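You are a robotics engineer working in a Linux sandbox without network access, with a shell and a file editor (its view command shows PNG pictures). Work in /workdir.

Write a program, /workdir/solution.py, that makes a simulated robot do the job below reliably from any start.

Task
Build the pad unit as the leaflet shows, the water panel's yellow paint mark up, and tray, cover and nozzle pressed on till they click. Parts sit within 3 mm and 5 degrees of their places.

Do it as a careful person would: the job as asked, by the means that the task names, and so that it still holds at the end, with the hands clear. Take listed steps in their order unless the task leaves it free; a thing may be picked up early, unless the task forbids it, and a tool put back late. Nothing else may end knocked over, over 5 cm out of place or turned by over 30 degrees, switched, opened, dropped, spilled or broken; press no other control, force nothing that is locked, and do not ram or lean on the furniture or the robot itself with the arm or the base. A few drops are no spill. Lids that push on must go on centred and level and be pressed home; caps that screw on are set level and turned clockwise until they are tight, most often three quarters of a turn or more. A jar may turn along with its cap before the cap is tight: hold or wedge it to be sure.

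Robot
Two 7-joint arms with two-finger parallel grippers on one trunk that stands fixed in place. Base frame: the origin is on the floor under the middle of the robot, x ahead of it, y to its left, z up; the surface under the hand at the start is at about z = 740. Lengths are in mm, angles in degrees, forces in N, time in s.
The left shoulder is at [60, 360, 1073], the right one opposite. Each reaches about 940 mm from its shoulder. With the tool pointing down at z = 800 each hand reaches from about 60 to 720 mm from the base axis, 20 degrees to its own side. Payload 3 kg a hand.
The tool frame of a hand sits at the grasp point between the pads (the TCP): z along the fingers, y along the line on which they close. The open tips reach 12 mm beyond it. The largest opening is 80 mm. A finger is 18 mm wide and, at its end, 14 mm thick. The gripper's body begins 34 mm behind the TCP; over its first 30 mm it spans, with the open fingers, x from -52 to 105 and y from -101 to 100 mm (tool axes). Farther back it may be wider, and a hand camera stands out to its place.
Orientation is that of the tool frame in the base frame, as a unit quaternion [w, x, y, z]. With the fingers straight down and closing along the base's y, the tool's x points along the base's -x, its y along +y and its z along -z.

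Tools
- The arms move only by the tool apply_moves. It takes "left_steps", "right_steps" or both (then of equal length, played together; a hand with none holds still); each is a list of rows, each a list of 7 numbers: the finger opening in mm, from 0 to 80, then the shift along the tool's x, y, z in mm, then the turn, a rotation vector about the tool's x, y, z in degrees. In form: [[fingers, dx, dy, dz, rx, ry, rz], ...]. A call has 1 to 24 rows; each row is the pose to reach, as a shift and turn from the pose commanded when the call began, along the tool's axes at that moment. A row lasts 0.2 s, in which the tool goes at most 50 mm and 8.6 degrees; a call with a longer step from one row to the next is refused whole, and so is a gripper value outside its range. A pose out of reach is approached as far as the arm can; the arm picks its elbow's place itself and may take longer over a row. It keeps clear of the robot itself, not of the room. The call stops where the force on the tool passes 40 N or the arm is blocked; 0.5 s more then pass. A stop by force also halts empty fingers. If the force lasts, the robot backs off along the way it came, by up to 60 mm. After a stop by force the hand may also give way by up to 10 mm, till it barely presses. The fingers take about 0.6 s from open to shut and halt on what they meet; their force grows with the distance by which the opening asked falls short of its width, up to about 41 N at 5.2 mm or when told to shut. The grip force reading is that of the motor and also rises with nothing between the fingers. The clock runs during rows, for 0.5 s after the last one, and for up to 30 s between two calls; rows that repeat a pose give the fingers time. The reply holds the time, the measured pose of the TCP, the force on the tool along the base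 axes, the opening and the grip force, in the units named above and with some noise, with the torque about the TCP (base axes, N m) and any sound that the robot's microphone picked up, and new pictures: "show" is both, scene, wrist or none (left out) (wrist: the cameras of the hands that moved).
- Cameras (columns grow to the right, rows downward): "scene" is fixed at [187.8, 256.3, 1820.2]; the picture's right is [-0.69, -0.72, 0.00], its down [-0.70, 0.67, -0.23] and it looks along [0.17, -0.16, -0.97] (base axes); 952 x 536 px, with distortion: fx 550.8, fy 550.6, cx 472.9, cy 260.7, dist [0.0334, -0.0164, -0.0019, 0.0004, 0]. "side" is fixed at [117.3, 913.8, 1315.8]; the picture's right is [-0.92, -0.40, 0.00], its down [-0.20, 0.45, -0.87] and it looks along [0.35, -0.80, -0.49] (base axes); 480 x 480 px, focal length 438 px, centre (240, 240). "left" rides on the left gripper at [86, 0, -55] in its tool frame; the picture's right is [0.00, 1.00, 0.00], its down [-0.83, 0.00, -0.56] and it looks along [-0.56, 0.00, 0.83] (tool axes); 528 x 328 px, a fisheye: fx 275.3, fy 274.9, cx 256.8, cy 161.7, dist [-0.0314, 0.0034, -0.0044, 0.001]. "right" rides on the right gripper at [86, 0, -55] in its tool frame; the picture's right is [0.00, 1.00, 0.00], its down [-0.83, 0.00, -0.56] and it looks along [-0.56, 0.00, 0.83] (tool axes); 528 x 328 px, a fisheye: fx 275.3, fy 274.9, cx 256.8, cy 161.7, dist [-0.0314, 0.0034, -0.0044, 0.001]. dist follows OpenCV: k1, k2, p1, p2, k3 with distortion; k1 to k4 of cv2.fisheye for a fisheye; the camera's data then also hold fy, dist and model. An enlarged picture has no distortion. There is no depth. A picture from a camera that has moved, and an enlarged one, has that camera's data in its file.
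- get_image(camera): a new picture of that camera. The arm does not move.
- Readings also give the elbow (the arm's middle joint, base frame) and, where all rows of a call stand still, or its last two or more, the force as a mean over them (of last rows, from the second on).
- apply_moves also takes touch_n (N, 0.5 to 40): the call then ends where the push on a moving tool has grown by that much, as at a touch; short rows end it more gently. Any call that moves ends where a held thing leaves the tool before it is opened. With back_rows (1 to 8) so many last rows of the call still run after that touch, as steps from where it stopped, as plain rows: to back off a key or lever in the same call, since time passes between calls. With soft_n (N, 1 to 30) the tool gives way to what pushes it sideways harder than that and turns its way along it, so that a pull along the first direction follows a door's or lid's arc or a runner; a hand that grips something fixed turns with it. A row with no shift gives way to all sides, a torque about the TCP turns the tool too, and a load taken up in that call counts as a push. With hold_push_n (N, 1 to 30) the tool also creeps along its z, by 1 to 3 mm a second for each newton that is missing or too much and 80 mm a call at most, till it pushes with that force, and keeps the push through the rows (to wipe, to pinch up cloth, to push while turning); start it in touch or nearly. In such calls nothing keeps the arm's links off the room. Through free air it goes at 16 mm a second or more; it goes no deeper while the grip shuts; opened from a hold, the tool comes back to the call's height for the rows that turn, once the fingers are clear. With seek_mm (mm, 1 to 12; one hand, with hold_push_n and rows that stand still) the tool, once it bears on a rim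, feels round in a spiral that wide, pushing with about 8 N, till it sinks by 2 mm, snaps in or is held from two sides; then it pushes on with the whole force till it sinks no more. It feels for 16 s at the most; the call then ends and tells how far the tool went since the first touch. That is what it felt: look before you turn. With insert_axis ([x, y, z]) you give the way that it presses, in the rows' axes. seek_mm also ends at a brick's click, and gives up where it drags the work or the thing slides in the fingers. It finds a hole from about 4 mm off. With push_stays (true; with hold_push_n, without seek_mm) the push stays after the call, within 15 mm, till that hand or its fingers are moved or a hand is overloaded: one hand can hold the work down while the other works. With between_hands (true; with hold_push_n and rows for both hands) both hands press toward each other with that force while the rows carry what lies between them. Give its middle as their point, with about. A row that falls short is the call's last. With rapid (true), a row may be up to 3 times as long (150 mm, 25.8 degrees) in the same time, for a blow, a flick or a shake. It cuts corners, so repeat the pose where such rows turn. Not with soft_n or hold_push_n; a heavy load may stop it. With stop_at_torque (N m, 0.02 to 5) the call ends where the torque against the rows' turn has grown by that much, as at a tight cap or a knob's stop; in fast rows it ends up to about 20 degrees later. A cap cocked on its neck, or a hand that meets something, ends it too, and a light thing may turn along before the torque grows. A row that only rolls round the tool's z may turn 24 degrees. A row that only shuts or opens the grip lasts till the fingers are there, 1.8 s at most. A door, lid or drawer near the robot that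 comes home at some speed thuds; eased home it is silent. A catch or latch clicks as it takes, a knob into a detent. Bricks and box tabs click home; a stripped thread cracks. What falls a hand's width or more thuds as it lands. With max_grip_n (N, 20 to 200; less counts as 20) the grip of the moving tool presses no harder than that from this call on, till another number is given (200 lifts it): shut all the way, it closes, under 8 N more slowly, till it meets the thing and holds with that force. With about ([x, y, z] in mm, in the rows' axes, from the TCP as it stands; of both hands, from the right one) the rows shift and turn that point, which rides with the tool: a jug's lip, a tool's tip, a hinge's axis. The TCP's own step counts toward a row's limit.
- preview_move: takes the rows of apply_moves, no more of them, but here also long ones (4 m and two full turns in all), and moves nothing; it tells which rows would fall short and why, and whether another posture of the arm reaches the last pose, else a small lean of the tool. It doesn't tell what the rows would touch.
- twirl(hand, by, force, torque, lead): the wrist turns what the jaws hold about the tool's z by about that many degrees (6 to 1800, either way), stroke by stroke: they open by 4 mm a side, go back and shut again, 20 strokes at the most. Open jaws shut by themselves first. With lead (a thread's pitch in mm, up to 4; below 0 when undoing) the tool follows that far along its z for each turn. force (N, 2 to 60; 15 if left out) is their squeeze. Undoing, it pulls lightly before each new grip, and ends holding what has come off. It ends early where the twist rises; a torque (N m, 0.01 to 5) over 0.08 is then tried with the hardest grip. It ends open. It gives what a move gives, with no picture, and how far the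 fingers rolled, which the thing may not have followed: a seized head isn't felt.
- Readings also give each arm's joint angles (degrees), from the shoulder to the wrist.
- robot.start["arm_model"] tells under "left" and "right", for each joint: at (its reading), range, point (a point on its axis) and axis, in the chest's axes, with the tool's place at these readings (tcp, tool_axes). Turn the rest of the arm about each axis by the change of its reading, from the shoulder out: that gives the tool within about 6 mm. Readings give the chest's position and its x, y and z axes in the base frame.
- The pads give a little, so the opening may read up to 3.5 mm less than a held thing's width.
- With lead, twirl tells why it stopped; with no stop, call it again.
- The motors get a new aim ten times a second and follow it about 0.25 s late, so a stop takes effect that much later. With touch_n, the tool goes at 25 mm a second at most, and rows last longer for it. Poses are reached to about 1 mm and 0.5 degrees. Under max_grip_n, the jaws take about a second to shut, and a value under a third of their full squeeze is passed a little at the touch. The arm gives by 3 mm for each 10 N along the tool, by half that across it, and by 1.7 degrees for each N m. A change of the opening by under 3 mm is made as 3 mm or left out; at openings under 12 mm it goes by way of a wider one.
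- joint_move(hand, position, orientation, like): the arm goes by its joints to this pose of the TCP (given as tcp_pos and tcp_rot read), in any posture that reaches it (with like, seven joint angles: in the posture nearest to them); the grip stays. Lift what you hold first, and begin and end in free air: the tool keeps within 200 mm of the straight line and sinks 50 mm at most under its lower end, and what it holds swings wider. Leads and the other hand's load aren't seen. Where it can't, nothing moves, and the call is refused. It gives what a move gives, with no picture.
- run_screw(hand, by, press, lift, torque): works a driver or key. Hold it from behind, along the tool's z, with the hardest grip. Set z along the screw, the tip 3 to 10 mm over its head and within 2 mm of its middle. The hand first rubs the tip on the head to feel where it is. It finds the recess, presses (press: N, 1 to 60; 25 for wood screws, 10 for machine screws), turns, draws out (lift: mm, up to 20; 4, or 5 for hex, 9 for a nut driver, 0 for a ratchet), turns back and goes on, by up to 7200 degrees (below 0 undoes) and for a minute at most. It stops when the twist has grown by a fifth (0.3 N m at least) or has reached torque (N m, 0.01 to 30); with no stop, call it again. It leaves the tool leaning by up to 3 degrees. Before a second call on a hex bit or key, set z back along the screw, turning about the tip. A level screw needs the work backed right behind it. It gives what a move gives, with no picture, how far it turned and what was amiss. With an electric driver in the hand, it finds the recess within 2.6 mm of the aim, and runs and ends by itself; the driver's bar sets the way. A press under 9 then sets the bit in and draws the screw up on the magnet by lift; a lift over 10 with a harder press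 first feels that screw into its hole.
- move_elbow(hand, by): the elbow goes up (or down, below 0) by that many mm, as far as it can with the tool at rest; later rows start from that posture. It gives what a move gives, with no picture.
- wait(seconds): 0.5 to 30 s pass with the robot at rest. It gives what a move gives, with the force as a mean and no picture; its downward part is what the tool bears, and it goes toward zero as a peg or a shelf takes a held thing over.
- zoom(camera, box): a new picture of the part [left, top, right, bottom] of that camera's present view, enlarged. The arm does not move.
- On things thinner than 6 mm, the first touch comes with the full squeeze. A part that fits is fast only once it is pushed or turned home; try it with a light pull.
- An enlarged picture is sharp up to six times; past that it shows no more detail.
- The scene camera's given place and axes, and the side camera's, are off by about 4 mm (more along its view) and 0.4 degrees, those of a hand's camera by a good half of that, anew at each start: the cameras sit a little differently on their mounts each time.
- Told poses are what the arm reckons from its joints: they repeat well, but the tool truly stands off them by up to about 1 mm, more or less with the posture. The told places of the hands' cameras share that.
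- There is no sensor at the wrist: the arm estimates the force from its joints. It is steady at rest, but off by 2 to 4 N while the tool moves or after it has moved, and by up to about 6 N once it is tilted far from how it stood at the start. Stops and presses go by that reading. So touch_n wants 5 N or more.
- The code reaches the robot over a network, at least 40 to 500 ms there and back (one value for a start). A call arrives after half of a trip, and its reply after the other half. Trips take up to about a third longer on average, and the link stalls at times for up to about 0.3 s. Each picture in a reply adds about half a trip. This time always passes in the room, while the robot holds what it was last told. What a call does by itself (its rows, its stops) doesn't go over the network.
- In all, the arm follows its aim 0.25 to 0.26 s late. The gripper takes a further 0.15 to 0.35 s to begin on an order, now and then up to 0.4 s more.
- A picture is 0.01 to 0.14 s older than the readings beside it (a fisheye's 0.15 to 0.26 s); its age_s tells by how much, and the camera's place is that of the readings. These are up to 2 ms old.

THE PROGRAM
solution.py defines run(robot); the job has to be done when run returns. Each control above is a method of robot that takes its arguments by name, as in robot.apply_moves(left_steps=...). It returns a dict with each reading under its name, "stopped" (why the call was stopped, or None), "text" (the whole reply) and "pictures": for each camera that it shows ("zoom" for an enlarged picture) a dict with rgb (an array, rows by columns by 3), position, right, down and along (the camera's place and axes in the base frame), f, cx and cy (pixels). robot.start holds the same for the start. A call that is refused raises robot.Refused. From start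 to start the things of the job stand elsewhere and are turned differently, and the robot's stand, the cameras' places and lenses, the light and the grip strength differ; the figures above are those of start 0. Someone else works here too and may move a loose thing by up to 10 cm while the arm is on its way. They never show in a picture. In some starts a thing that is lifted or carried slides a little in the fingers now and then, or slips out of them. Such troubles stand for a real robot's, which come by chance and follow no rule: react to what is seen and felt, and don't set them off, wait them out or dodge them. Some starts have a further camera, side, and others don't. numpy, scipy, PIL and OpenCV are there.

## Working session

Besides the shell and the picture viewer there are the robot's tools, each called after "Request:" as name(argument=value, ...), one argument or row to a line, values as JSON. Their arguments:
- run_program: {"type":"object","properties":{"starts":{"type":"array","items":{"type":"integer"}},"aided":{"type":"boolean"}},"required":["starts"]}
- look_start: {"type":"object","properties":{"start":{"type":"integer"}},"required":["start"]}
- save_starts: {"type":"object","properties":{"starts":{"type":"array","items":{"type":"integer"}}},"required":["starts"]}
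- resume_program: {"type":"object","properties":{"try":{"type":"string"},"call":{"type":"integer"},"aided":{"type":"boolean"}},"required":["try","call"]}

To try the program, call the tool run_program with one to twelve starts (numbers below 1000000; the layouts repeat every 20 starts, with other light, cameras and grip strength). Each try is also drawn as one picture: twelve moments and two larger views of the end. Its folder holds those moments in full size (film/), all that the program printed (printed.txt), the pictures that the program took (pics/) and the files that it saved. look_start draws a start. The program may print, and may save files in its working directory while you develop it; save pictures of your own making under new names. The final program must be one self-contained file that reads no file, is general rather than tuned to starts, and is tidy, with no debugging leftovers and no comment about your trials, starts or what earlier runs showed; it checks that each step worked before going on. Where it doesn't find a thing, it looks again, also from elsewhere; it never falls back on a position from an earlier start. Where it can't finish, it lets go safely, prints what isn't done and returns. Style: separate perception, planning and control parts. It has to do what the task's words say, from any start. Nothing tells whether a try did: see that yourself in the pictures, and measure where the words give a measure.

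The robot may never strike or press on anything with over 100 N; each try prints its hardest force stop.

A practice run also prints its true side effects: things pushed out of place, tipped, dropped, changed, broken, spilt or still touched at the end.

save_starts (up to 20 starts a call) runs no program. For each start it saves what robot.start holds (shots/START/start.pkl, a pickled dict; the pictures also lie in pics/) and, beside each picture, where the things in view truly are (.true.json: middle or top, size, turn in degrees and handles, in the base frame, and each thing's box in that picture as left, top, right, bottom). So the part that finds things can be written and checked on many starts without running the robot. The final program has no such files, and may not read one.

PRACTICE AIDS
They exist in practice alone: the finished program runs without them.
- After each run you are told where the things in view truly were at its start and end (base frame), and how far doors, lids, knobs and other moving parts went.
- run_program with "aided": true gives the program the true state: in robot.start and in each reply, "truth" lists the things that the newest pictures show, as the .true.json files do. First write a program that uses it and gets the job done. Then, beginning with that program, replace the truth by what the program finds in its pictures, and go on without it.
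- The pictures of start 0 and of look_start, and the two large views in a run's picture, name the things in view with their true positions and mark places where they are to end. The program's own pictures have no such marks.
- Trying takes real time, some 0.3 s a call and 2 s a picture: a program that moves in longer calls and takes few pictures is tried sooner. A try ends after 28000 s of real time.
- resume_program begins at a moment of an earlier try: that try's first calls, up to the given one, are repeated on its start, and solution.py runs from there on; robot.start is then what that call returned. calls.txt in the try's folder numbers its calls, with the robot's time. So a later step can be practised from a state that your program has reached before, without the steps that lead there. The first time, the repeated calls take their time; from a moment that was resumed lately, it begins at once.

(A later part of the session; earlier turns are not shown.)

View /workdir/v/m.png

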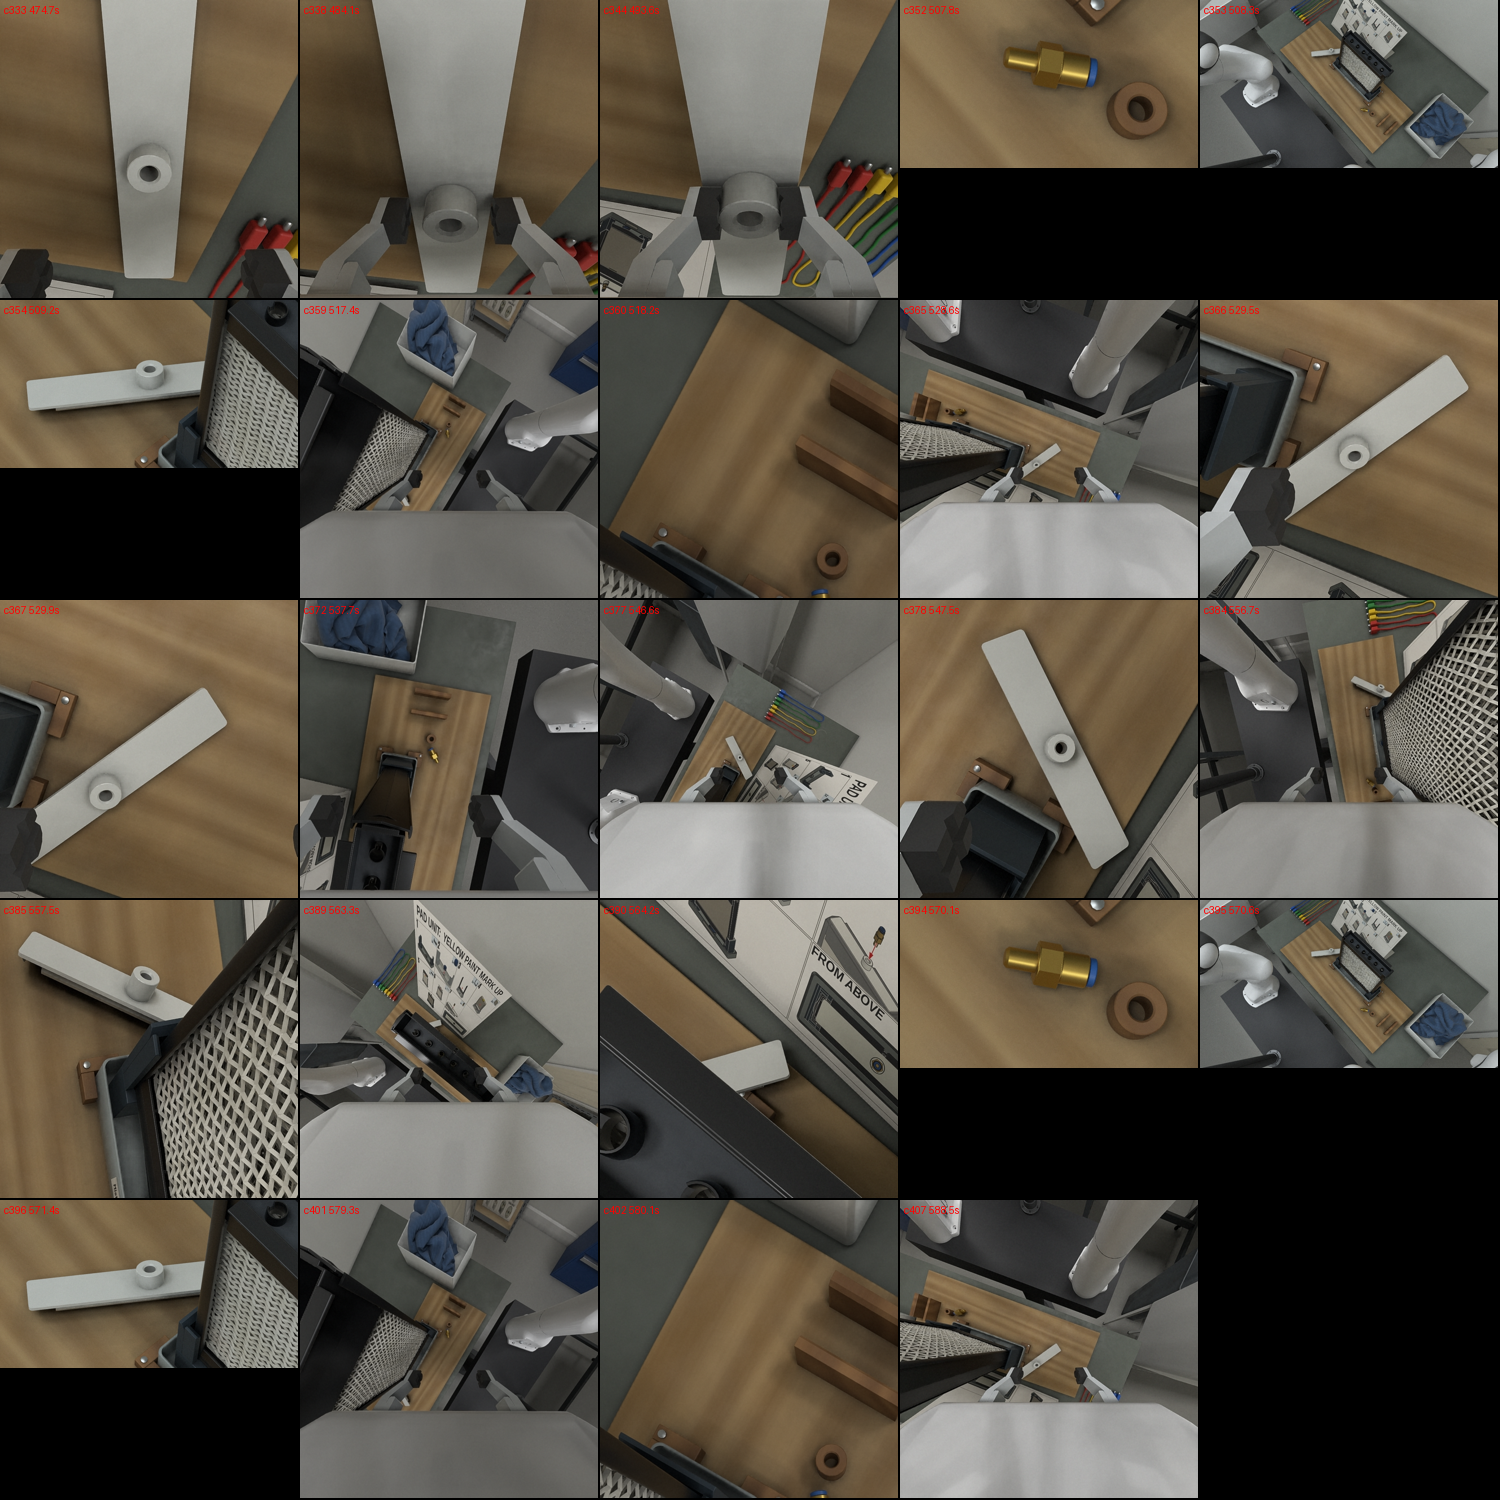

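```bash
cd /workdir && cat src/44_search.py src/30_kit.py
```

```text
# ==================================================================================================
# Perception: searching the bench by colour and rough shape
# ==================================================================================================

CELL = 3.0
GROUND = np.stack(np.meshgrid(np.arange(150, 900, CELL), np.arange(-680, 720, CELL), 0, indexing="ij"), 3)[:, :, 0]
SOFTNESS = np.array([0.3, 0.18, 0.06, 0.3])     # of the limits of a colour
EVEN = np.array([0.58, 0.08, 0.06])             # how much the tints of the bare bench vary, shadows and all
LEAST_MATCH = 0.35
LEAST_VIEW = 0.4      # the share of a part's outline that must be in view to tell whether it is there,
WHOLE_VIEW = 0.8      # and which way up it lies


class Overview:
    """A picture of the bench, with its colours taken relative to the board's wood."""

    def __init__(self, world, picture):
        self.picture, self.view = picture, world[picture.camera]
        pixels = picture.project(self.view, GROUND + BOARD_TOP * Z)
        own, shown = picture.tints(0.75), picture.shows(pixels)
        ground = look_up(own, pixels)
        warmth = ground[..., WARM]
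        if BASE in world:
            self.off_board = world.off_board(GROUND)
            wooden = shown & (self.off_board < 1)
            wooden &= warmth > np.percentile(warmth[wooden], 85) - 0.15
        else:
            self.off_board = np.zeros(shown.shape)
            wooden = shown & (warmth > np.percentile(warmth, 15) + 0.3)
        if wooden.sum() < 300:
            raise Trouble("the board is not in view")
        self.surface = GROUND + (BOARD_TOP - BOARD_THICKNESS * (self.off_board > 0))[..., None] * Z
        scale = picture.f / (self.view[2, 3] - BOARD_TOP)
        self.traits = np.dstack([own - np.median(ground[wooden], 0), picture.roughness(max(scale, 1.5))])

    def evidence(self, limits, height, known):
        """Over the ground: 1 where this colour shows at this height, -1 where another does, and 0 where
        the robot or one of the known solids is in the way."""
        inside = np.minimum(self.traits - limits[:, 0], limits[:, 1] - self.traits) / SOFTNESS
        fits = np.clip(inside + 0.5, 0, 1).prod(2).astype(np.float32)
        points, eye = GROUND + (BOARD_TOP + height) * Z, self.view[:3, 3]
        pixels = self.picture.project(self.view, points)
        sparse = points[1::3, 1::3]
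        beyond = eye + (sparse - eye) * (eye[2] - BOARD_TOP) / (eye[2] - BOARD_TOP - height)
        hidden = (self.picture.screens + known).hide(eye, beyond.reshape(-1, 3)).reshape(sparse.shape[:2])
        seen = cv2.resize(1 - hidden.astype(np.float32), GROUND.shape[1::-1]) * self.picture.shows(pixels)
        return (2 * look_up(fits, pixels)[..., 0] - 1) * seen


def stencil(body):
    """Weights that reward a colour on the body's footprint and punish it round about."""
    height = np.ptp(body.corners[:, 2])
    gap = 2 + 0.15 * min(height, 60)
    count = int((np.linalg.norm(body.corners[:, :2], axis=1).max() + gap + 15) / CELL)
    steps = np.arange(-count, count + 1) * CELL
    points = np.stack(np.meshgrid(steps, steps, -1, indexing="ij"), 3).reshape(-1, 3)
    footprint = body.hide(1e6 * Z, points, 0).reshape(len(steps), -1)
    away = ndimage.distance_transform_edt(~footprint) * CELL
    ring = (away > gap) & (away < gap + 13)
    return (footprint / footprint.sum() - 0.6 * ring / ring.sum()).astype(np.float32)


def guesses(overview, part, rest, known, count):
    """The likeliest poses of a part that lies this way up, by its colour; those on the board come first."""
    body, found, best = part.outline.body.at(rest), [], []
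    top, weights = body.corners[:, 2].max(), stencil(body)
    evidence = np.mean([overview.evidence(part.outline.colour, top * share, known)
                        for share in ((0.25, 0.85) if top > 100 else (0.6,))], 0).astype(np.float32)
    period = 360 / len(part.turns) if abs(rest[2, 2]) > 0.9 else 360
    middle = (len(weights) // 2,) * 2
    for yaw in np.linspace(0, period, int(np.ceil(period / max(130 / middle[0], 1.5))), endpoint=False):
        turned = cv2.warpAffine(weights, cv2.getRotationMatrix2D(middle, yaw, 1), weights.shape)
        match = cv2.filter2D(evidence, -1, turned, borderType=cv2.BORDER_CONSTANT) - overview.off_board / 150
        peaks = np.argwhere((match == cv2.dilate(match, np.ones((15, 15)))) & (match > LEAST_MATCH))
        found += [(match[i, j], shift(*overview.surface[i, j]) @ turn(Z, yaw) @ rest) for i, j in peaks]
    for _, T in sorted(found, key=lambda one: -one[0]):
        if not any(alike(part, either, other, 25, 35) for other in best for either in either_way(part, T)):
            best.append(T)
            DEV.setdefault('match', []).append(round(float(_), 2))  #D
        if len(best) == count:
            break
    return best


def share_in_view(world, picture, part):
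    """How much of a part's outline is in a picture and not hidden by other things."""
    view, alone = world[picture.camera], World()
    alone.place(part, world[part], spread(0, 0))
    shown, whole = (visible_pieces(scene, part, view[:3, 3], screens)[0][:, 0]
                    for scene, screens in ((world, picture.screens), (alone, Solids())))
    return picture.shows(picture.project(view, shown)).sum() / len(whole)


def is_bare(world, picture, plot):
    """Tells whether a picture shows nothing but even bench on a plot."""
    view, corners = world[picture.camera], plot.corners
    points = np.stack(np.meshgrid(*np.linspace(corners.min(0), corners.max(0), 50).T[:2], -BOARD_THICKNESS), 3)
    points = apply(world.board, points.reshape(-1, 3))
    pixels = picture.project(view, points)
    seen = picture.shows(pixels) & ~(picture.screens + world.solids().grown(8)).hide(view[:3, 3], points)
    if seen.mean() < 0.75:
        return False
    low, high = np.percentile(look_up(picture.tints(1.5), pixels[seen]), (0.5, 99.5), axis=0)
    return bool((high - low < EVEN).all())


def either_way(part, T):
    """The pose, and for a part whose ends differ by little, the same end for end."""
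    return [T, T @ part.outline.reversal] if part.outline.token else [T]


def variants(part, T):
    """The poses from which a guessed one is fitted. The base gets several, as its ends have many like edges."""
    return [T @ shift(y=way) for way in (0, -7, 7)] if part is BASE else either_way(part, T)


def other_rests(world, part):
    """The other ways up in which a long part might lie at the same spot."""
    T = world[part]
    spot = pose((*apply(T, part.solids.middle[:3, 3])[:2], world.board[2, 3])) @ axes(Z, T[:3, 1])
    poses = [spot @ turn(Z, angle) @ rest
             for rest in part.rests for angle in ((0,) if abs(rest[2, 2]) > 0.9 else (0, 180))]
    return [other for other in poses if angle_between(other[:3, 2], T[:3, 2]) > 20]


def distinction(world, picture, part, T):
    """How clearly the picture shows the token of a part at this pose; NaN if that place is not in view."""
    if not part.outline.token:
        return 0.0
    lines, tint = part.outline.token
    view, points = world[picture.camera], apply(T, lines)
    pixels = picture.project(view, points)
    if not picture.shows(pixels).all() or picture.screens.hide(view[:3, 3], points.reshape(-1, 3)).any():
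        return np.nan
    return look_up(picture.tints(1.5), pixels)[..., tint].std(1).max()


# ==================================================================================================
# The model of the kit. Each part's own axes are those that it has in the finished unit: z up,
# y along the base, x to the base's far side.
# ==================================================================================================

BOARD_TOP, BOARD_THICKNESS = 752.0, 12.0
BASE_ON_BOARD = shift(60, -45)
BOARD_SIZE = np.array([170.0, 420.0])
RACK = shift(0, -359)      # which holds the water panel upright
BOARD_FIXTURES = (box(52, (21, 34), (0, 30)).mirrored(Y).at(RACK)
                  + cylinder(12.5, (0, 18)).at(shift(-20, -265))
                  + box((30, 62), (135, 172), (0, 12)).mirrored(X, Y).at(BASE_ON_BOARD))
# The bench, the wall and the room beside the board, which is left to whatever stands there.
KEEP_OUT = (box((-250, 900), 1200, (-100, -BOARD_THICKNESS)) + box((460, 900), 1200, (0, 1200))
            + box((190, 460), (432, 1200), (0, 265)).mirrored(Y) + box((30, 190), (-1200, -432), (0, 145)))
# The room behind the board, which is used only where the bench is seen to be bare.
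PLOTS = [box((190, 460), (y, y + 144), (0, 265)) for y in range(-432, 432, 144)]


@dataclass
class Grasp:
    tool: np.ndarray      # the tool's pose in the part's axes
    width: float
    opening: float
    cost: float = 0.0
    aside: float = 0.0    # the wide open hand stands off by this, and one finger draws the part in
    exact: bool = True    # if not, the part may turn as the fingers close, and end up narrower
    second: bool = False  # it is for a part that already stands in the unit

    def stance(self, taking):
        """The tool's pose in the part's axes and the opening, on taking the part or leaving it."""
        if taking and self.aside:
            return self.tool @ shift(y=self.aside), 80
        return self.tool, self.opening

    @property
    def error(self):
        """How the part may sit in the fingers, in the tool's axes. One that hangs from them lies flat between them."""
        return spread((0.8, 0.2, 1), (0.15, 0.3, 0.2)) if self.second else spread((1, 0.5, 1), (0.7, 1, 0.7))

    @property
    def slip(self):
        """How it may have moved in them from one look to the next."""
        return spread((1, 0, 1), (0, 1.2, 0)) if self.second else spread((2.5, 0.3, 2.5), (0.6, 3, 0.9))


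@dataclass(eq=False, repr=False)
class Part:
    name: str
    solids: Solids
    outline: Outline
    rests: tuple = (pose(),)      # how it may lie on the board, the usual way first
    seat: np.ndarray = field(default_factory=pose)      # its place in the base's axes
    turns: tuple = (0,)           # the turns about z that leave it the same
    foot: tuple = (0, 0, 0)       # a corner with which it enters the unit
    depth: float = 0.0            # how far above its seat it first meets the unit
    play: tuple = (0.2, 0.2)      # how loosely it sits there, along x and y
    tolerance: float = 2.8        # how far from its place it may seem to be, as first put in
    clicks: bool = False
    grasps: list = ()             # to mount it
    spare_grasps: list = ()       # only to move it to where there is more room
    second_grasps: list = ()      # for the other hand, where one cannot take it all the way
    pushes: list = ()             # to press it home with the fingertips
    rim: tuple = ()               # where the fingertips set on to tip it upright, should it lie on its side
    under_grasps: list = ()       # to turn it over, should it lie upside down

    @property
    def feet(self):
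        return np.array([(x, y, 1) for x in (-1, 1) for y in (-1, 1)]) * self.foot

    def lies_as_usual(self, T):
        return angle_between(T[2, :3], self.rests[0][2, :3]) < 20


def nearest_turn(part, T, other):
    """Of the poses that look the same as T, the one nearest to the other."""
    return max((T @ turn(Z, angle) for angle in part.turns), key=lambda same: np.sum(same[:3, :3] * other[:3, :3]))


def alike(part, T, other, distance, angle):
    return bool(np.less(apart(nearest_turn(part, T, other), other), (distance, angle)).all())


def grasp_family(point, approach, closing, width, play, tilts=(0,), cost=0.0, flipped=0.0):
    """Grasps at a point, tilted about the closing line; `flipped` prices the camera's other side."""
    straight = pose(point) @ axes(approach, closing)
    return [Grasp(straight @ turn(Y, tilt) @ turn(Z, flip), width, min(width + 2 * play, 80),
                  cost + abs(tilt) / 15 + extra)
            for tilt in tilts for flip, extra in ((0, 0), (180, flipped)) if extra is not None]


def base_part():
    pan = box(50, 160, (0, 6)) + box((47, 50), 160, (0, 35)).mirrored(X) + box(50, (157, 160), (0, 35)).mirrored(Y)
    post = (box(36, (110, 145.5), (0, 45)) + box(36, (137, 145.5), (0, 105))
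            + box((29.7, 36), (122, 145.5), (0, 105)).mirrored(X))
    return Part("base", pan + post.mirrored(Y), base_outline(), turns=(0, 180))


def strainer_part():
    tilts = (0, -12, 12, -20, 20, -28, 28)
    grasps = [grasp for aside, play in ((0, 8), (0, 4), (-4, 4), (4, 4))
              for grasp in grasp_family((aside, 0, 24), -Z, Y, 38, play, tilts, abs(aside) / 3 + (8 - play) / 4, None)]
    spare = []
    for forward in (0, -2, 2):
        spare += grasp_family((2 * forward, 0, 24), -Z, Y, 38, 4, range(-45, 46, 5), abs(forward) / 3, None)
        for side in (-1, 1):
            by_wall = grasp_family((forward, 16 * side, 23), -Z, Y, 5, 3, range(-25, 26, 5), 1 + abs(forward) / 3, None)
            spare += by_wall + [replace(grasp, aside=31 * side, cost=grasp.cost + 1) for grasp in by_wall]
    spare = [replace(grasp, exact=False) for grasp in spare]
    rests = (pose(), shift(12, 0, 19) @ axes(-X, Y))
    return Part("strainer", cylinder(19, (0, 24)), strainer_outline(), rests, shift(z=6), tuple(range(0, 360, 10)),
                depth=9, play=(1, 1), grasps=grasps, spare_grasps=spare)


def frame_part():
    leg = box(28.5, (129.5, 136), (-1, 289.3)) + box((24.5, 28.5), (122, 134.5), (-1, 285.5)).mirrored(X)
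    solids = leg.mirrored(Y) + box(28.5, 133, (-1, 22)) + box(19, 70, (-7, 0)) + box(8, 8, (-20, 0))
    grasps = [grasp for side in (-1, 1)
              for grasp in grasp_family((-23, side * 128.3, 112), X, -Y, 12.3, 14, (0, -15, 15), flipped=1.0)]
    return Part("frame", solids, frame_outline(), (shift(-135, 0, 28.4) @ turn(Y, 90),), shift(z=46),
                foot=(28, 135, -1), depth=60, play=(1.2, 1.2), grasps=grasps, spare_grasps=grasps)


def panel_part():
    grasps = grasp_family((0, -106.5, 60), Y, X, 41, 14, flipped=2.0)
    second = [replace(grasp, second=True) for along in (0, -35, 35, -70, 70)
              for grasp in grasp_family((0, along, 113), -Z, X, 41, 12, (0, -12, 12, -22, 22), cost=abs(along) / 35)]
    return Part("panel", box(20.5, 126.5, 123), panel_outline(), (shift(z=126.5) @ axes(-X, -Z),), shift(z=186),
                (0, 180), (20, 126, -123), depth=272, play=(3, 1.5), tolerance=1.3, grasps=grasps, second_grasps=second)


def tray_part():
    solids = box(22.3, 127, (-50, 0)) + box(35.5, 113, (-2, 0)) + box(16.5, 132, (-2, 0))
    across = [grasp for along in (-12, 12) for grasp in grasp_family((0, along, 1), -Z, X, 70.5, 5, (0, -12, 12))]
    by_wall = [grasp for side, along in itertools.product((-28, 28), (-20, 20))
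               for grasp in grasp_family((side, along, 1), -Z, X, 15, 4, (0, -12, 12))]
    pushes = grasp_family((0, 18, FINGER_TIP), -Z, X, 44, 0, (0, -12, 12))
    under = [grasp for along in (0, -20, 20) for grasp in grasp_family((0, along, -35), Z, X, 45, 8, (0, -12, 12))]
    rests = (shift(z=50), turn(Y, 180), shift(z=28) @ turn(Y, 75.5) @ shift(z=25))
    return Part("tray", solids, tray_outline(), rests, shift(z=338), foot=(22, 120, -50), depth=47, clicks=True,
                grasps=across, spare_grasps=by_wall, pushes=pushes, rim=(21, 0, 7), under_grasps=under)


def cover_part():
    solids = box(23, 127, (-20, -17)) + box(20, 112, (-27, -20)) + cylinder(13.8, (-17, 0))
    grasps = [grasp for angle, (tilts, height) in itertools.product((0, 90, 45, -45), (((0,), -3), ((-12, 12), -1.5)))
              for grasp in grasp_family((0, 0, height), -Z, direction(angle), 27, 9, tilts, cost=abs(angle) / 60)]
    pushes = [grasp for angle in (0, 90)
              for grasp in grasp_family((0, 0, FINGER_TIP), -Z, direction(angle), 0, 0, (0, -12, 12))]
    return Part("cover", solids, cover_outline(), (shift(z=27),), shift(z=358), (0, 180), (20, 110, -27), depth=8,
                clicks=True, grasps=grasps, spare_grasps=grasps, pushes=pushes)


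def nozzle_part():
    solids = cylinder(5.4, (-16, 0)) + cylinder(11, (0, 12)) + cylinder(8.4, (12, 30))
    clear_of_nut = {0: (3, 0, 22), -12: (4.5, 0, 24), -22: (5.5, 0, 26)}      # by the fingers' tilt
    grasps = [grasp for (tilt, point), play in itertools.product(clear_of_nut.items(), (7, 3.5))
              for grasp in grasp_family(point, -X, Y, 16.5, play, (tilt,), (7 - play) / 4, flipped=3.0)]
    grasps += [grasp for angle in (0, 60, 120)
               for grasp in grasp_family((0, 0, 25), -Z, direction(angle), 16.5, 7, (0, -15, 15))]
    slants = [(np.array([0, np.cos(a), np.sin(a)]), max(22.0, 46 * abs(np.sin(a)) + 14 * abs(np.cos(a))))
              for a in np.radians([0, -15, 15, -30, 30, -45, 45, -75, 75, 90])]
    spare = [grasp for (closing, width), tilt, forward, height
             in itertools.product(slants, range(-50, 51, 5), (0, -4, 4), (3, 6))
             for grasp in grasp_family((height + min(abs(tilt) / 8, 2), 0, 7) + forward * np.cross(X, closing), -X,
                                       closing, round(width), 4, (tilt,),
                                       3 * abs(closing[1] * closing[2]) + (abs(forward) + height - 3) / 6)]
    spare = [replace(grasp, exact=False) for grasp in spare]
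    pushes = [grasp for angle in (0, 90)
              for grasp in grasp_family((0, 0, 30 + FINGER_TIP), -Z, direction(angle), 0, 0, (0, -12, 12))]
    rests = (shift(7, 0, 10) @ axes(-X, Y), shift(z=16))
    return Part("nozzle", solids, nozzle_outline(), rests, shift(z=358), tuple(range(0, 360, 60)), (0, 0, -16),
                depth=16, clicks=True, grasps=grasps, spare_grasps=spare, pushes=pushes)


BOARD = Part("board", box(*BOARD_SIZE, (-BOARD_THICKNESS, 0)), board_outline(), turns=(0, 180))
BASE, STRAINER, FRAME, PANEL = base_part(), strainer_part(), frame_part(), panel_part()
TRAY, COVER, NOZZLE = tray_part(), cover_part(), nozzle_part()
ORDER = (STRAINER, FRAME, PANEL, TRAY, COVER, NOZZLE)
SUPPORT = {STRAINER: BASE, FRAME: BASE, PANEL: FRAME, TRAY: FRAME, COVER: TRAY, NOZZLE: COVER}


def bearers_of(part):
    """The parts by which a part's seat is known."""
    return [SUPPORT[part], *([SUPPORT[SUPPORT[part]]] if SUPPORT[part] in SUPPORT else [])]
```

```bash
cd /workdir && cat src/70_job.py
```

```text
# ==================================================================================================
# The job
# ==================================================================================================

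ATTEMPTS = 10         # at each part
GRIP_TRIES = 3        # at putting a part in, before it is put back and gripped anew
MOST_KNOCKS = 3       # after which the job is given up
AWKWARD = 11.0        # the cost of a plan from which on the part is first moved to a better place
TOUCH, PRESS = 8.0, 30.0
CAMERAS = (*SIDES, "scene")
MISHAPS = (Trouble, ValueError, LookupError)      # the last two come of a picture with too little in it


class Job:
    def __init__(self, robot):
        self.world = World()
        self.link = Link(robot, self.world)
        self.hands = [Hand(self.link, self.world, name) for name in SIDES]
        self.planner = Planner(self.world, self.hands)
        self.eyes = Eyes(self.link, self.world, self.hands)
        self.plan = None         # by which the part in hand was picked up
        self.source = None       # where it lay
        self.errand = False      # it was picked up only to be laid down another way
        self.failures = 0        # at putting it in with this grip
        self.corrections = 0     # how often it has been taken up again to set it better
        self.dropped = False
        self.knocks = 0

    @property
    def holder(self):
        return next((hand for hand in self.hands if hand.load), None)

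    # ---- Moving about ----

    def go(self, hand, posture):
        """Takes an arm to a posture, by another route if the robot does not follow the first."""
        snags = []
        while len(snags) < 3:
            snag = hand.follow(self.planner.route(hand, posture, snags))
            if snag is None:
                return
            snags.append(snag)
        raise Refusal(f"the {hand.name} arm did not get where it was sent")

    def travel(self, hand, tool, near=None):
        """Takes the hand through free air to a tool pose, in a posture near the given one."""
        q, margin = self.planner.postures(hand.arm, tool[None]) if near is None else hand.arm.solve(tool[None], near)
        if margin[0] < 0:
            raise Trouble(f"the {hand.name} hand cannot reach there")
        if np.greater(apart(hand.pose, tool), (4, 3)).any() or np.abs(hand.joints - q[0]).max() > 30:
            self.go(hand, q[0])

    def travel_to_any(self, hand, postures):
        """Takes the hand to the first of these postures that it can get to. Tells whether it did."""
        for q in postures[:4]:
            with suppress(Refusal):
                self.go(hand, q)
                return True
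        return False

    def withdraw(self, hand):
        target = self.planner.way_out(hand)
        if target is not None:
            hand.line(target)

    def park(self, hand):
        self.travel(hand, shift(400, 540 * hand.side, 1200) @ DOWN)
        hand.set_fingers(80)

    def park_both(self):
        """Parks the hands, the one that is farther over on its own side first."""
        for hand in sorted(self.hands, key=lambda hand: -hand.side * hand.pose[1, 3]):
            self.park(hand)

    # ---- Finding the parts ----

    def lookouts(self):
        """Yields cameras that look at the board: the scene camera, then a hand's from place after place."""
        self.park_both()
        yield "scene"
        for x, y in ((-60, -200), (-60, 200), (60, -300), (60, 300), (-100, 0), (120, 0)):
            spot = apply(self.world.board if BASE in self.world else shift(500, 0, BOARD_TOP), (x, y, 0))
            hand = self.hands[int(spot[1] < 0)]
            self.park(self.planner.other(hand))
            views = self.planner.viewpoints(hand, spot, (330, 400, 480), (65, 85), lambda view: view[2, 2] * 20)
            if self.travel_to_any(hand, views):
                yield hand.name

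    def get_ready(self):
        for hand in self.hands:
            hand.line(shift(z=max(0, 1150 - hand.aim[2, 3])) @ hand.aim, 0.5)
        self.park_both()
        self.eyes.start_afresh()
        for camera in filter(self.eyes.find_base, self.lookouts()):
            self.park_both()
            self.eyes.survey("scene", ORDER)
            if self.eyes.register() or camera != "scene":
                self.eyes.look_behind_board()
                return
            self.eyes.start_afresh()
        raise Trouble("the base was not found")

    def search(self, wanted):
        """Looks for all loose parts, and goes on looking for those whose place is not known."""
        missing = [part for part in ORDER if part not in self.world.mounted]
        for camera in self.lookouts():
            self.eyes.survey(camera, missing)
            missing = [part for part in missing if part not in self.world]
            if not missing:
                break
        if wanted in missing:
            raise Trouble(f"the {wanted.name} was not found")

    # ---- Picking up and putting down ----

    def stays_put(self, hand, part, tolerance):
        """Looks at a part that the hand is about to grasp. Tells whether it is where it was, as far as can be seen."""
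        before = self.world[part]
        if len(self.eyes.in_sight(hand.name, part)) < 8:
            log('out of sight')  #D
            return True
        if self.eyes.survey(hand.name, [part]):
            self.eyes.disbelieve(part)
            raise Trouble(f"the {part.name} is no longer where it was")
        if len(self.planner.equal_turns(part)) > 8:
            self.world.local[part] = inv(self.world[BASE]) @ pose(self.world[part][:3, 3], before[:3, :3])
        corners = part.solids.corners
        moved = np.linalg.norm(apply(self.world[part], corners) - apply(before, corners), axis=1).max()
        log('moved by %.1f' % moved)  #D
        return moved < tolerance

    def approach(self, hand, tool, opening):
        hand.set_fingers(opening)
        hand.line(tool @ shift(z=-45))
        if hand.feel([tool], TOUCH) and hand.feel([tool], 1.5 * TOUCH):
            raise Trouble("the fingers met something on the way to a part")

    def get_to(self, part, plan):
        """Brings the open fingers to a part. Leaves it, and tells so, if it has been moved meanwhile."""
        hand = plan.hand
        stance, opening = plan.grasp.stance(True)
        self.planner.tried.append(self.world[part] @ stance)
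        self.park(self.planner.other(hand))
        hand.set_fingers(80)
        self.travel(hand, self.world[part] @ stance @ shift(z=-BACK_OFF), plan.pick)
        if not self.stays_put(hand, part, 8):
            return False
        self.approach(hand, self.world[part] @ stance, opening)
        if not self.stays_put(hand, part, 4):
            self.withdraw(hand)
            return False
        hand.line(self.world[part] @ stance)
        return True

    def lay_hold(self, part, plan):
        """Grips a part. Tells whether it was still there."""
        if not self.get_to(part, plan):
            return False
        self.plan, self.failures, self.dropped, self.errand = plan, 0, False, False
        plan.hand.grip(part, plan.grasp)
        return True

    def pick(self, part, plan, errand=False):
        """Picks a part up from the board. Tells whether it was still there to be picked."""
        hand = plan.hand
        if not self.lay_hold(part, plan):
            return False
        self.source, self.errand = self.world[part], errand
        hand.line(shift(z=10) @ hand.aim)
        hand.line(hand.aim @ shift(z=10 - BACK_OFF))
        self.check_hold(hand)
        self.eyes.inspect([hand.name], part, hand.grasp.slip, hand.pose)
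        return True

    def check_hold(self, hand):
        """The nozzle's barrel is held near the fingertips. If they close further, it is sliding out."""
        if hand.load is NOZZLE and hand.grasp.exact and hand.width < hand.grip_width - 0.6:
            self.failures = GRIP_TRIES
            raise Trouble("the nozzle has slid to the fingertips")

    def let_go(self, hand):
        hand.release()
        hand.line(hand.aim @ shift(z=-BACK_OFF))

    def put_down(self, hand, place, near=None):
        part = hand.load
        self.travel(hand, shift(z=SET_DOWN) @ place @ inv(hand.held), near)
        self.eyes.inspect([hand.name], part, hand.grasp.slip, hand.pose)
        hand.feel([shift(z=12) @ place @ inv(hand.held)], 2 * TOUCH)
        hand.feel([shift(z=-20) @ hand.aim], 6, 2)
        self.let_go(hand)
        self.world.suppose(part, place, flat(2, 2) + REST_ERROR)

    def pass_on(self, hand, plan):
        """Lets the other hand take the load."""
        part = hand.load
        dev_plan('second', part, plan)  #D
        if not plan:
            raise Trouble(f"the {part.name} cannot be handed over")
        plan.hand.set_fingers(80)
        self.travel(plan.hand, self.world[part] @ plan.grasp.tool @ shift(z=-BACK_OFF), plan.pick)
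        self.watch(hand)
        self.approach(plan.hand, self.world[part] @ plan.grasp.tool, plan.grasp.opening)
        plan.hand.grip(part, plan.grasp)
        self.let_go(hand)

    def find_anew(self, part):
        self.world.forget(part)
        self.search(part)

    def make_room(self, part):
        """Slides a part that cannot be got at to where it has more room."""
        plan = part.rim and self.planner.slide(part)
        dev_plan('slide', part, plan or None)  #D
        if not plan:
            self.eyes.disbelieve(part)
            raise Trouble(f"there is no room to grasp the {part.name}")
        hand = plan.hand
        if self.get_to(part, plan):
            if hand.feel([shift(z=-45) @ hand.aim], TOUCH, 2):
                path = [between(pose(), plan.target, share) @ hand.aim for share in np.linspace(0, 1, MAX_ROWS) ** 1.5]
                hand.play(path, hold_push_n=0.75 * TOUCH, touch_n=3 * TOUCH)
            hand.line(shift(z=BACK_OFF) @ hand.aim)
            self.find_anew(part)

    def tip_upright(self, part, plan):
        """Tips a part that lies on its side back upright."""
        if self.get_to(part, plan):
            plan.hand.feel([step @ plan.hand.aim for step in righting(part, self.world[part])[1]], 1.5 * TOUCH)
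            plan.hand.line(shift(z=BACK_OFF) @ plan.hand.aim)
            self.find_anew(part)

    def turn_over(self, part, plan):
        """Passes a part that lies upside down from one hand to the other, and sets it down upright."""
        places = self.planner.free_places(part)
        if self.pick(part, plan, errand=True):
            hand, helper = plan.hand, self.planner.other(plan.hand)
            place, posture = self.planner.meeting(hand)
            self.travel(hand, place @ inv(hand.held), posture)
            onward = self.planner.transfer(part, part.grasps, [helper], places, SET_DOWN)
            self.pass_on(hand, onward)
            self.source = onward.target
            self.park(hand)
            self.put_down(helper, onward.target, onward.place)
            self.find_anew(part)

    def set_upright(self, part):
        """Does the next thing toward setting a fallen part upright."""
        plan = self.planner.handling(part, self.world[part])
        dev_plan('upright', part, plan)  #D
        if not plan:
            self.make_room(part)
        elif self.world[part][2, 2] < 0:
            self.turn_over(part, plan)
        else:
            self.tip_upright(part, plan)

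    def take(self, part):
        """Picks a part up in a grasp that serves to mount it, after moving it to a better place if need be."""
        moves = 0
        for _ in range(7):
            if part.rim and not part.lies_as_usual(self.world[part]):
                self.set_upright(part)
                continue
            plan, aside = self.planner.transfer(part, part.grasps, self.hands, *self.planner.seats(part)), None
            dev_plan('plan', part, plan)  #D
            if part.spare_grasps and (not plan or (plan.cost > AWKWARD and not moves)):
                places = self.planner.free_places(part)
                aside = self.planner.transfer(part, part.spare_grasps, self.hands, places, SET_DOWN)
                dev_plan('aside', part, aside)  #D
            if aside and (not plan or aside.cost < plan.cost - 1):
                if self.pick(part, aside, errand=True):
                    self.put_down(aside.hand, aside.target, aside.place)
                    self.stays_put(aside.hand, part, 0)
                    moves += 1
            elif not plan:
                self.make_room(part)
            elif self.pick(part, plan):
                return
        raise Trouble(f"the {part.name} could not be picked up")

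    # ---- Mounting ----

    def holding(self, hand, height, deviation=pose()):
        """The tool's pose that holds the load at this height over its seat."""
        part = hand.load
        seat = nearest_turn(part, self.world.seat(part), self.world[part] if hand.grasp.second else self.plan.target)
        return shift(z=height) @ seat @ deviation @ inv(hand.held)

    def post_watch(self, hand, height):
        """Takes the other hand to where its camera best shows how the load, at this height, stands to the unit."""
        part, helper = hand.load, self.planner.other(hand)
        now = self.world.feet_offsets(part)[:, 2].mean()
        down = shift(z=-min(now, 200))
        swept = hand.solids().at(down) + hand.solids().at(shift(*-BACK_OFF * hand.pose[:3, 2]) @ down)
        mouth = apply(self.world.seat(part), (0, 0, part.depth + part.foot[2]))
        doubt = self.eyes.judge_of_views(hand, helper, now - height)
        helper.set_fingers(80)
        views = self.planner.viewpoints(helper, mouth, np.array([150, 210, 290]) + 0.7 * part.foot[1], (8, 28, 48, 65),
                                        lambda view: 12 * doubt(view), swept)
        self.travel_to_any(helper, views)

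    def watch(self, hand):
        """Looks at how the load stands to the unit."""
        if not self.eyes.inspect(CAMERAS, hand.load, hand.grasp.slip, hand.pose):
            raise Trouble(f"the {hand.load.name} cannot be seen in the {hand.name} hand")
        dev_state(self, hand.load)  #D

    def line_up(self, hand, height):
        """Lowers the load to this height over its seat, and sees to it that it is in line there."""
        for _ in range(3):
            now = max(self.world.feet_offsets(hand.load)[:, 2].mean(), height)
            if hand.feel([self.holding(hand, now), self.holding(hand, height)], TOUCH):
                raise Trouble(f"the {hand.load.name} met something on its way down")
            self.watch(hand)
            if np.less(apart(hand.aim, self.holding(hand, height)), (2, 1)).all():
                return
        raise Trouble(f"the {hand.load.name} could not be lined up")

    def thread(self, hand):
        """Enters a load that is held by one end, and sees to it that both ends have gone in."""
        part = hand.load
        path = [self.holding(hand, part.depth, step) for step in threading(part, hand.grasp)]
        if hand.feel(path, TOUCH):
            raise Trouble(f"the {part.name} met something as it went in")
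        self.watch(hand)
        if self.world.feet_offsets(part)[:, 2].max() > part.depth - 7:
            raise Trouble(f"an end of the {part.name} has not gone in")

    def hand_over(self, hand):
        """Lets the other hand take the load, which stands in the unit, by its upper edge."""
        part, helper = hand.load, self.planner.other(hand)
        self.line_up(hand, HAND_OVER)
        plan = self.planner.reach(part, self.world[part], part.second_grasps, [helper], shift(z=-HAND_OVER))
        self.pass_on(hand, plan)

    def is_down(self, part):
        """Tells whether a part is on its seat, or so near it that it only needs pressing home."""
        limit = min(12 if part.clicks else 7, part.depth - 3)
        return self.link.clicked or self.world.feet_offsets(part)[:, 2].max() < limit

    def lower(self, hand):
        """Lowers the load onto its seat, and presses it home if it is to click."""
        part = hand.load
        now = self.world.feet_offsets(part)[:, 2].mean()
        self.link.clicked = False
        hand.feel([self.holding(hand, now)] * 2 + [self.holding(hand, -9)], TOUCH, 2)
        log('down', np.round(self.world.feet_offsets(part).mean(0), 1), self.link.clicked, hand._reading('wrist_force'))  #D
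        if part.clicks and not self.link.clicked and self.is_down(part):
            hand.feel([shift(z=-30) @ hand.aim], PRESS, 1.26)
            log('press', np.round(self.world.feet_offsets(part).mean(0), 1), self.link.clicked, hand._reading('wrist_force'))  #D
        if not self.link.clicked:
            self.watch(hand)
        if not self.is_down(part):
            raise Trouble(f"the {part.name} has not gone down to its seat")

    def insert(self):
        """Takes the part in hand into the unit and lets go of it there."""
        hand = self.holder
        part = hand.load
        if not hand.grasp.second:
            self.travel(hand, self.holding(hand, part.depth + HOVER), self.plan.place)
            self.check_hold(hand)
            self.eyes.inspect([hand.name], part, hand.grasp.slip, hand.pose)
            self.post_watch(hand, part.depth + 5)
            self.watch(hand)
            self.line_up(hand, part.depth + 5)
            if part is NOZZLE and self.failures < 2 and abs(self.eyes.gauge_roll(hand.name)) > 4:
                raise Trouble("the nozzle has rolled in the fingers")
            if abs(hand.grasp.tool[1, 3]) > 100:
                self.thread(hand)
            elif part.depth > 30:
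                self.line_up(hand, part.depth - 15)
            if part.second_grasps:
                self.hand_over(hand)
                hand = self.holder
        if hand.grasp.second:
            self.post_watch(hand, 15)
            self.watch(hand)
            self.line_up(hand, 15)
        self.lower(hand)
        self.let_go(hand)

    def look_over(self, part):
        """Looks at a part that has been left in the unit, if need be from elsewhere. Tells whether it is there."""
        needed, motion = (GOOD_SUPPORT, spread((4, 4, 10), 3)) if self.dropped else (LEAST_SUPPORT, spread(1.2, 0.5))
        for hand in (None, *self.hands):
            if hand:
                self.park(self.planner.other(hand))
                middle = part.solids.at(self.world[part]).middle[:3, 3]
                views = self.planner.viewpoints(hand, middle, (250, 350), (28, 48, 65), lambda view: 5 * view[2, 2])
                self.travel_to_any(hand, views)
            if self.eyes.inspect(CAMERAS, part, motion, self.world[part]) >= needed or self.link.clicked:
                return True
        return False

    def gauge_panel(self):
        """Looks at the panel from straight above its middle, since from there its ragged ends mislead alike."""
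        seat = self.world.seat(PANEL)
        top = apply(seat, (0, 0, -PANEL.foot[2]))
        for hand in sorted(self.hands, key=lambda hand: np.linalg.norm(hand.pose[:3, 3] - top)):
            self.park(self.planner.other(hand))
            hand.set_fingers(80)
            views = self.planner.viewpoints(hand, top, (230,), (89,), lambda view: 8 * abs(view[:3, 0] @ seat[:3, 0]))
            if self.travel_to_any(hand, views) and self.eyes.gauge_panel(hand.name):
                return

    def sits_well(self, part):
        if part is PANEL and self.is_down(part):
            self.gauge_panel()
        log('miss', part.name, '%.1f' % self.world.miss(part))  #D
        return self.is_down(part) and self.world.miss(part) < part.tolerance + 0.5 * self.corrections

    def press_home(self, part):
        """Presses on a part with the fingertips."""
        plan = self.planner.reach(part, self.world[part], part.pushes, self.hands)
        dev_plan('push', part, plan)  #D
        if plan:
            hand, tool = plan.hand, self.world[part] @ plan.grasp.tool
            self.park(self.planner.other(hand))
            self.travel(hand, tool @ shift(z=-BACK_OFF), plan.pick)
            hand.set_fingers(plan.grasp.opening)
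            hand.line(shift(z=15) @ tool)
            hand.feel([shift(z=-25) @ tool], PRESS + 5, 1.1)
            log('pushed', np.round(twist(inv(tool) @ hand.pose), 1), self.link.clicked, hand._reading('wrist_force'))  #D
            hand.line(shift(z=BACK_OFF / 2) @ tool)

    def take_again(self, part):
        """Lays hold of a part that stands in the unit."""
        self.corrections += 1
        plan = self.planner.reach(part, self.world[part], part.second_grasps or part.grasps, self.hands)
        dev_plan('again', part, plan)  #D
        if plan:
            self.lay_hold(part, replace(plan, target=self.world[part], place=plan.pick))

    def mount(self, part):
        """Does what is still to be done for a part to sit in its place."""
        if not self.holder and not self.world.over_seat(part):
            self.search(part)
            self.take(part)
        if self.holder:
            self.insert()
        if not self.look_over(part):
            self.world.forget(part)
            raise Trouble(f"the {part.name} is not in the unit")
        dev_state(self, part, 'FINAL', self.link.clicked)  #D
        if part.clicks and not self.link.clicked and self.is_down(part):
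            self.press_home(part)
        if not (self.link.clicked if part.clicks else self.sits_well(part)):
            self.take_again(part)
            raise Trouble(f"the {part.name} did not {'click' if part.clicks else 'sit well'}")
        self.world.note_mounted(part)

    # ---- Getting over trouble ----

    def get_clear(self):
        """Takes the hands away from what they are near, and a load out of the unit."""
        if self.holder and self.link.clicked and self.world.over_seat(self.holder.load):
            self.let_go(self.holder)
        holder = self.holder
        for hand in self.hands:
            if hand is not holder:
                self.withdraw(hand)
        if holder and self.world.over_seat(holder.load):
            with suppress(Refusal):
                self.park(self.planner.other(holder))
            height = 25 if holder.grasp.second else holder.load.depth + HOVER
            rise = height - self.world.feet_offsets(holder.load)[:, 2].min()
            holder.line(shift(z=max(0, rise)) @ holder.aim, 0.15)
        elif holder:
            self.withdraw(holder)

    def put_back(self):
        """Sets down what a hand holds: where it came from, or in the unit if it already stands there."""
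        hand = self.holder
        if hand and hand.grasp.second:
            hand.feel([shift(z=-2 * HAND_OVER) @ hand.aim], TOUCH, 2)
            self.let_go(hand)
        elif hand:
            self.park(self.planner.other(hand))
            self.put_down(hand, self.source)

    def recover(self, trouble):
        self.get_clear()
        if isinstance(trouble, Slip) and not self.holder:
            self.dropped = True
            self.park_both()
            if self.world.over_seat(trouble.part):
                self.world.suppose(trouble.part, self.world.nearest_seat(trouble.part), looseness(trouble.part))
            else:
                self.world.forget(trouble.part)
        if isinstance(trouble, Knock) and BASE in self.world and not self.eyes.locate("scene", BASE):
            self.eyes.find_base("scene")
        self.failures += 1
        if self.failures == 2 and self.holder:
            self.world.loosen([BASE], flat(3, 0.5), self.world[BASE])
        if self.failures >= GRIP_TRIES or self.errand:
            self.put_back()

    def persist(self, step, *arguments):
        """Does a step, and after any trouble gets the hands clear and does it again."""
        trouble = None
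        for _ in range(ATTEMPTS):
            try:
                if trouble:
                    self.recover(trouble)
                return step(*arguments)
            except MISHAPS as new_trouble:
                if not isinstance(new_trouble, Trouble): traceback.print_exc(file=LOG)  #D
                trouble = new_trouble
                print(f"Trouble: {trouble}.")
                log('TROUBLE', trouble)  #D
                self.knocks += isinstance(trouble, Knock)
                if self.knocks >= MOST_KNOCKS:
                    break
        raise trouble

    def run(self):
        try:
            self.persist(self.get_ready)
            for part in ORDER:
                self.corrections, self.link.clicked = 0, False
                self.persist(self.mount, part)
        except MISHAPS:
            print("Not mounted:", ", ".join(part.name for part in ORDER if part not in self.world.mounted))
            for step in (self.get_clear, self.put_back):
                with suppress(*MISHAPS):
                    step()
        else:
            print("The pad unit is built.")
        with suppress(*MISHAPS):
            self.persist(self.park_both)


def run(robot):
    Job(robot).run()
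```

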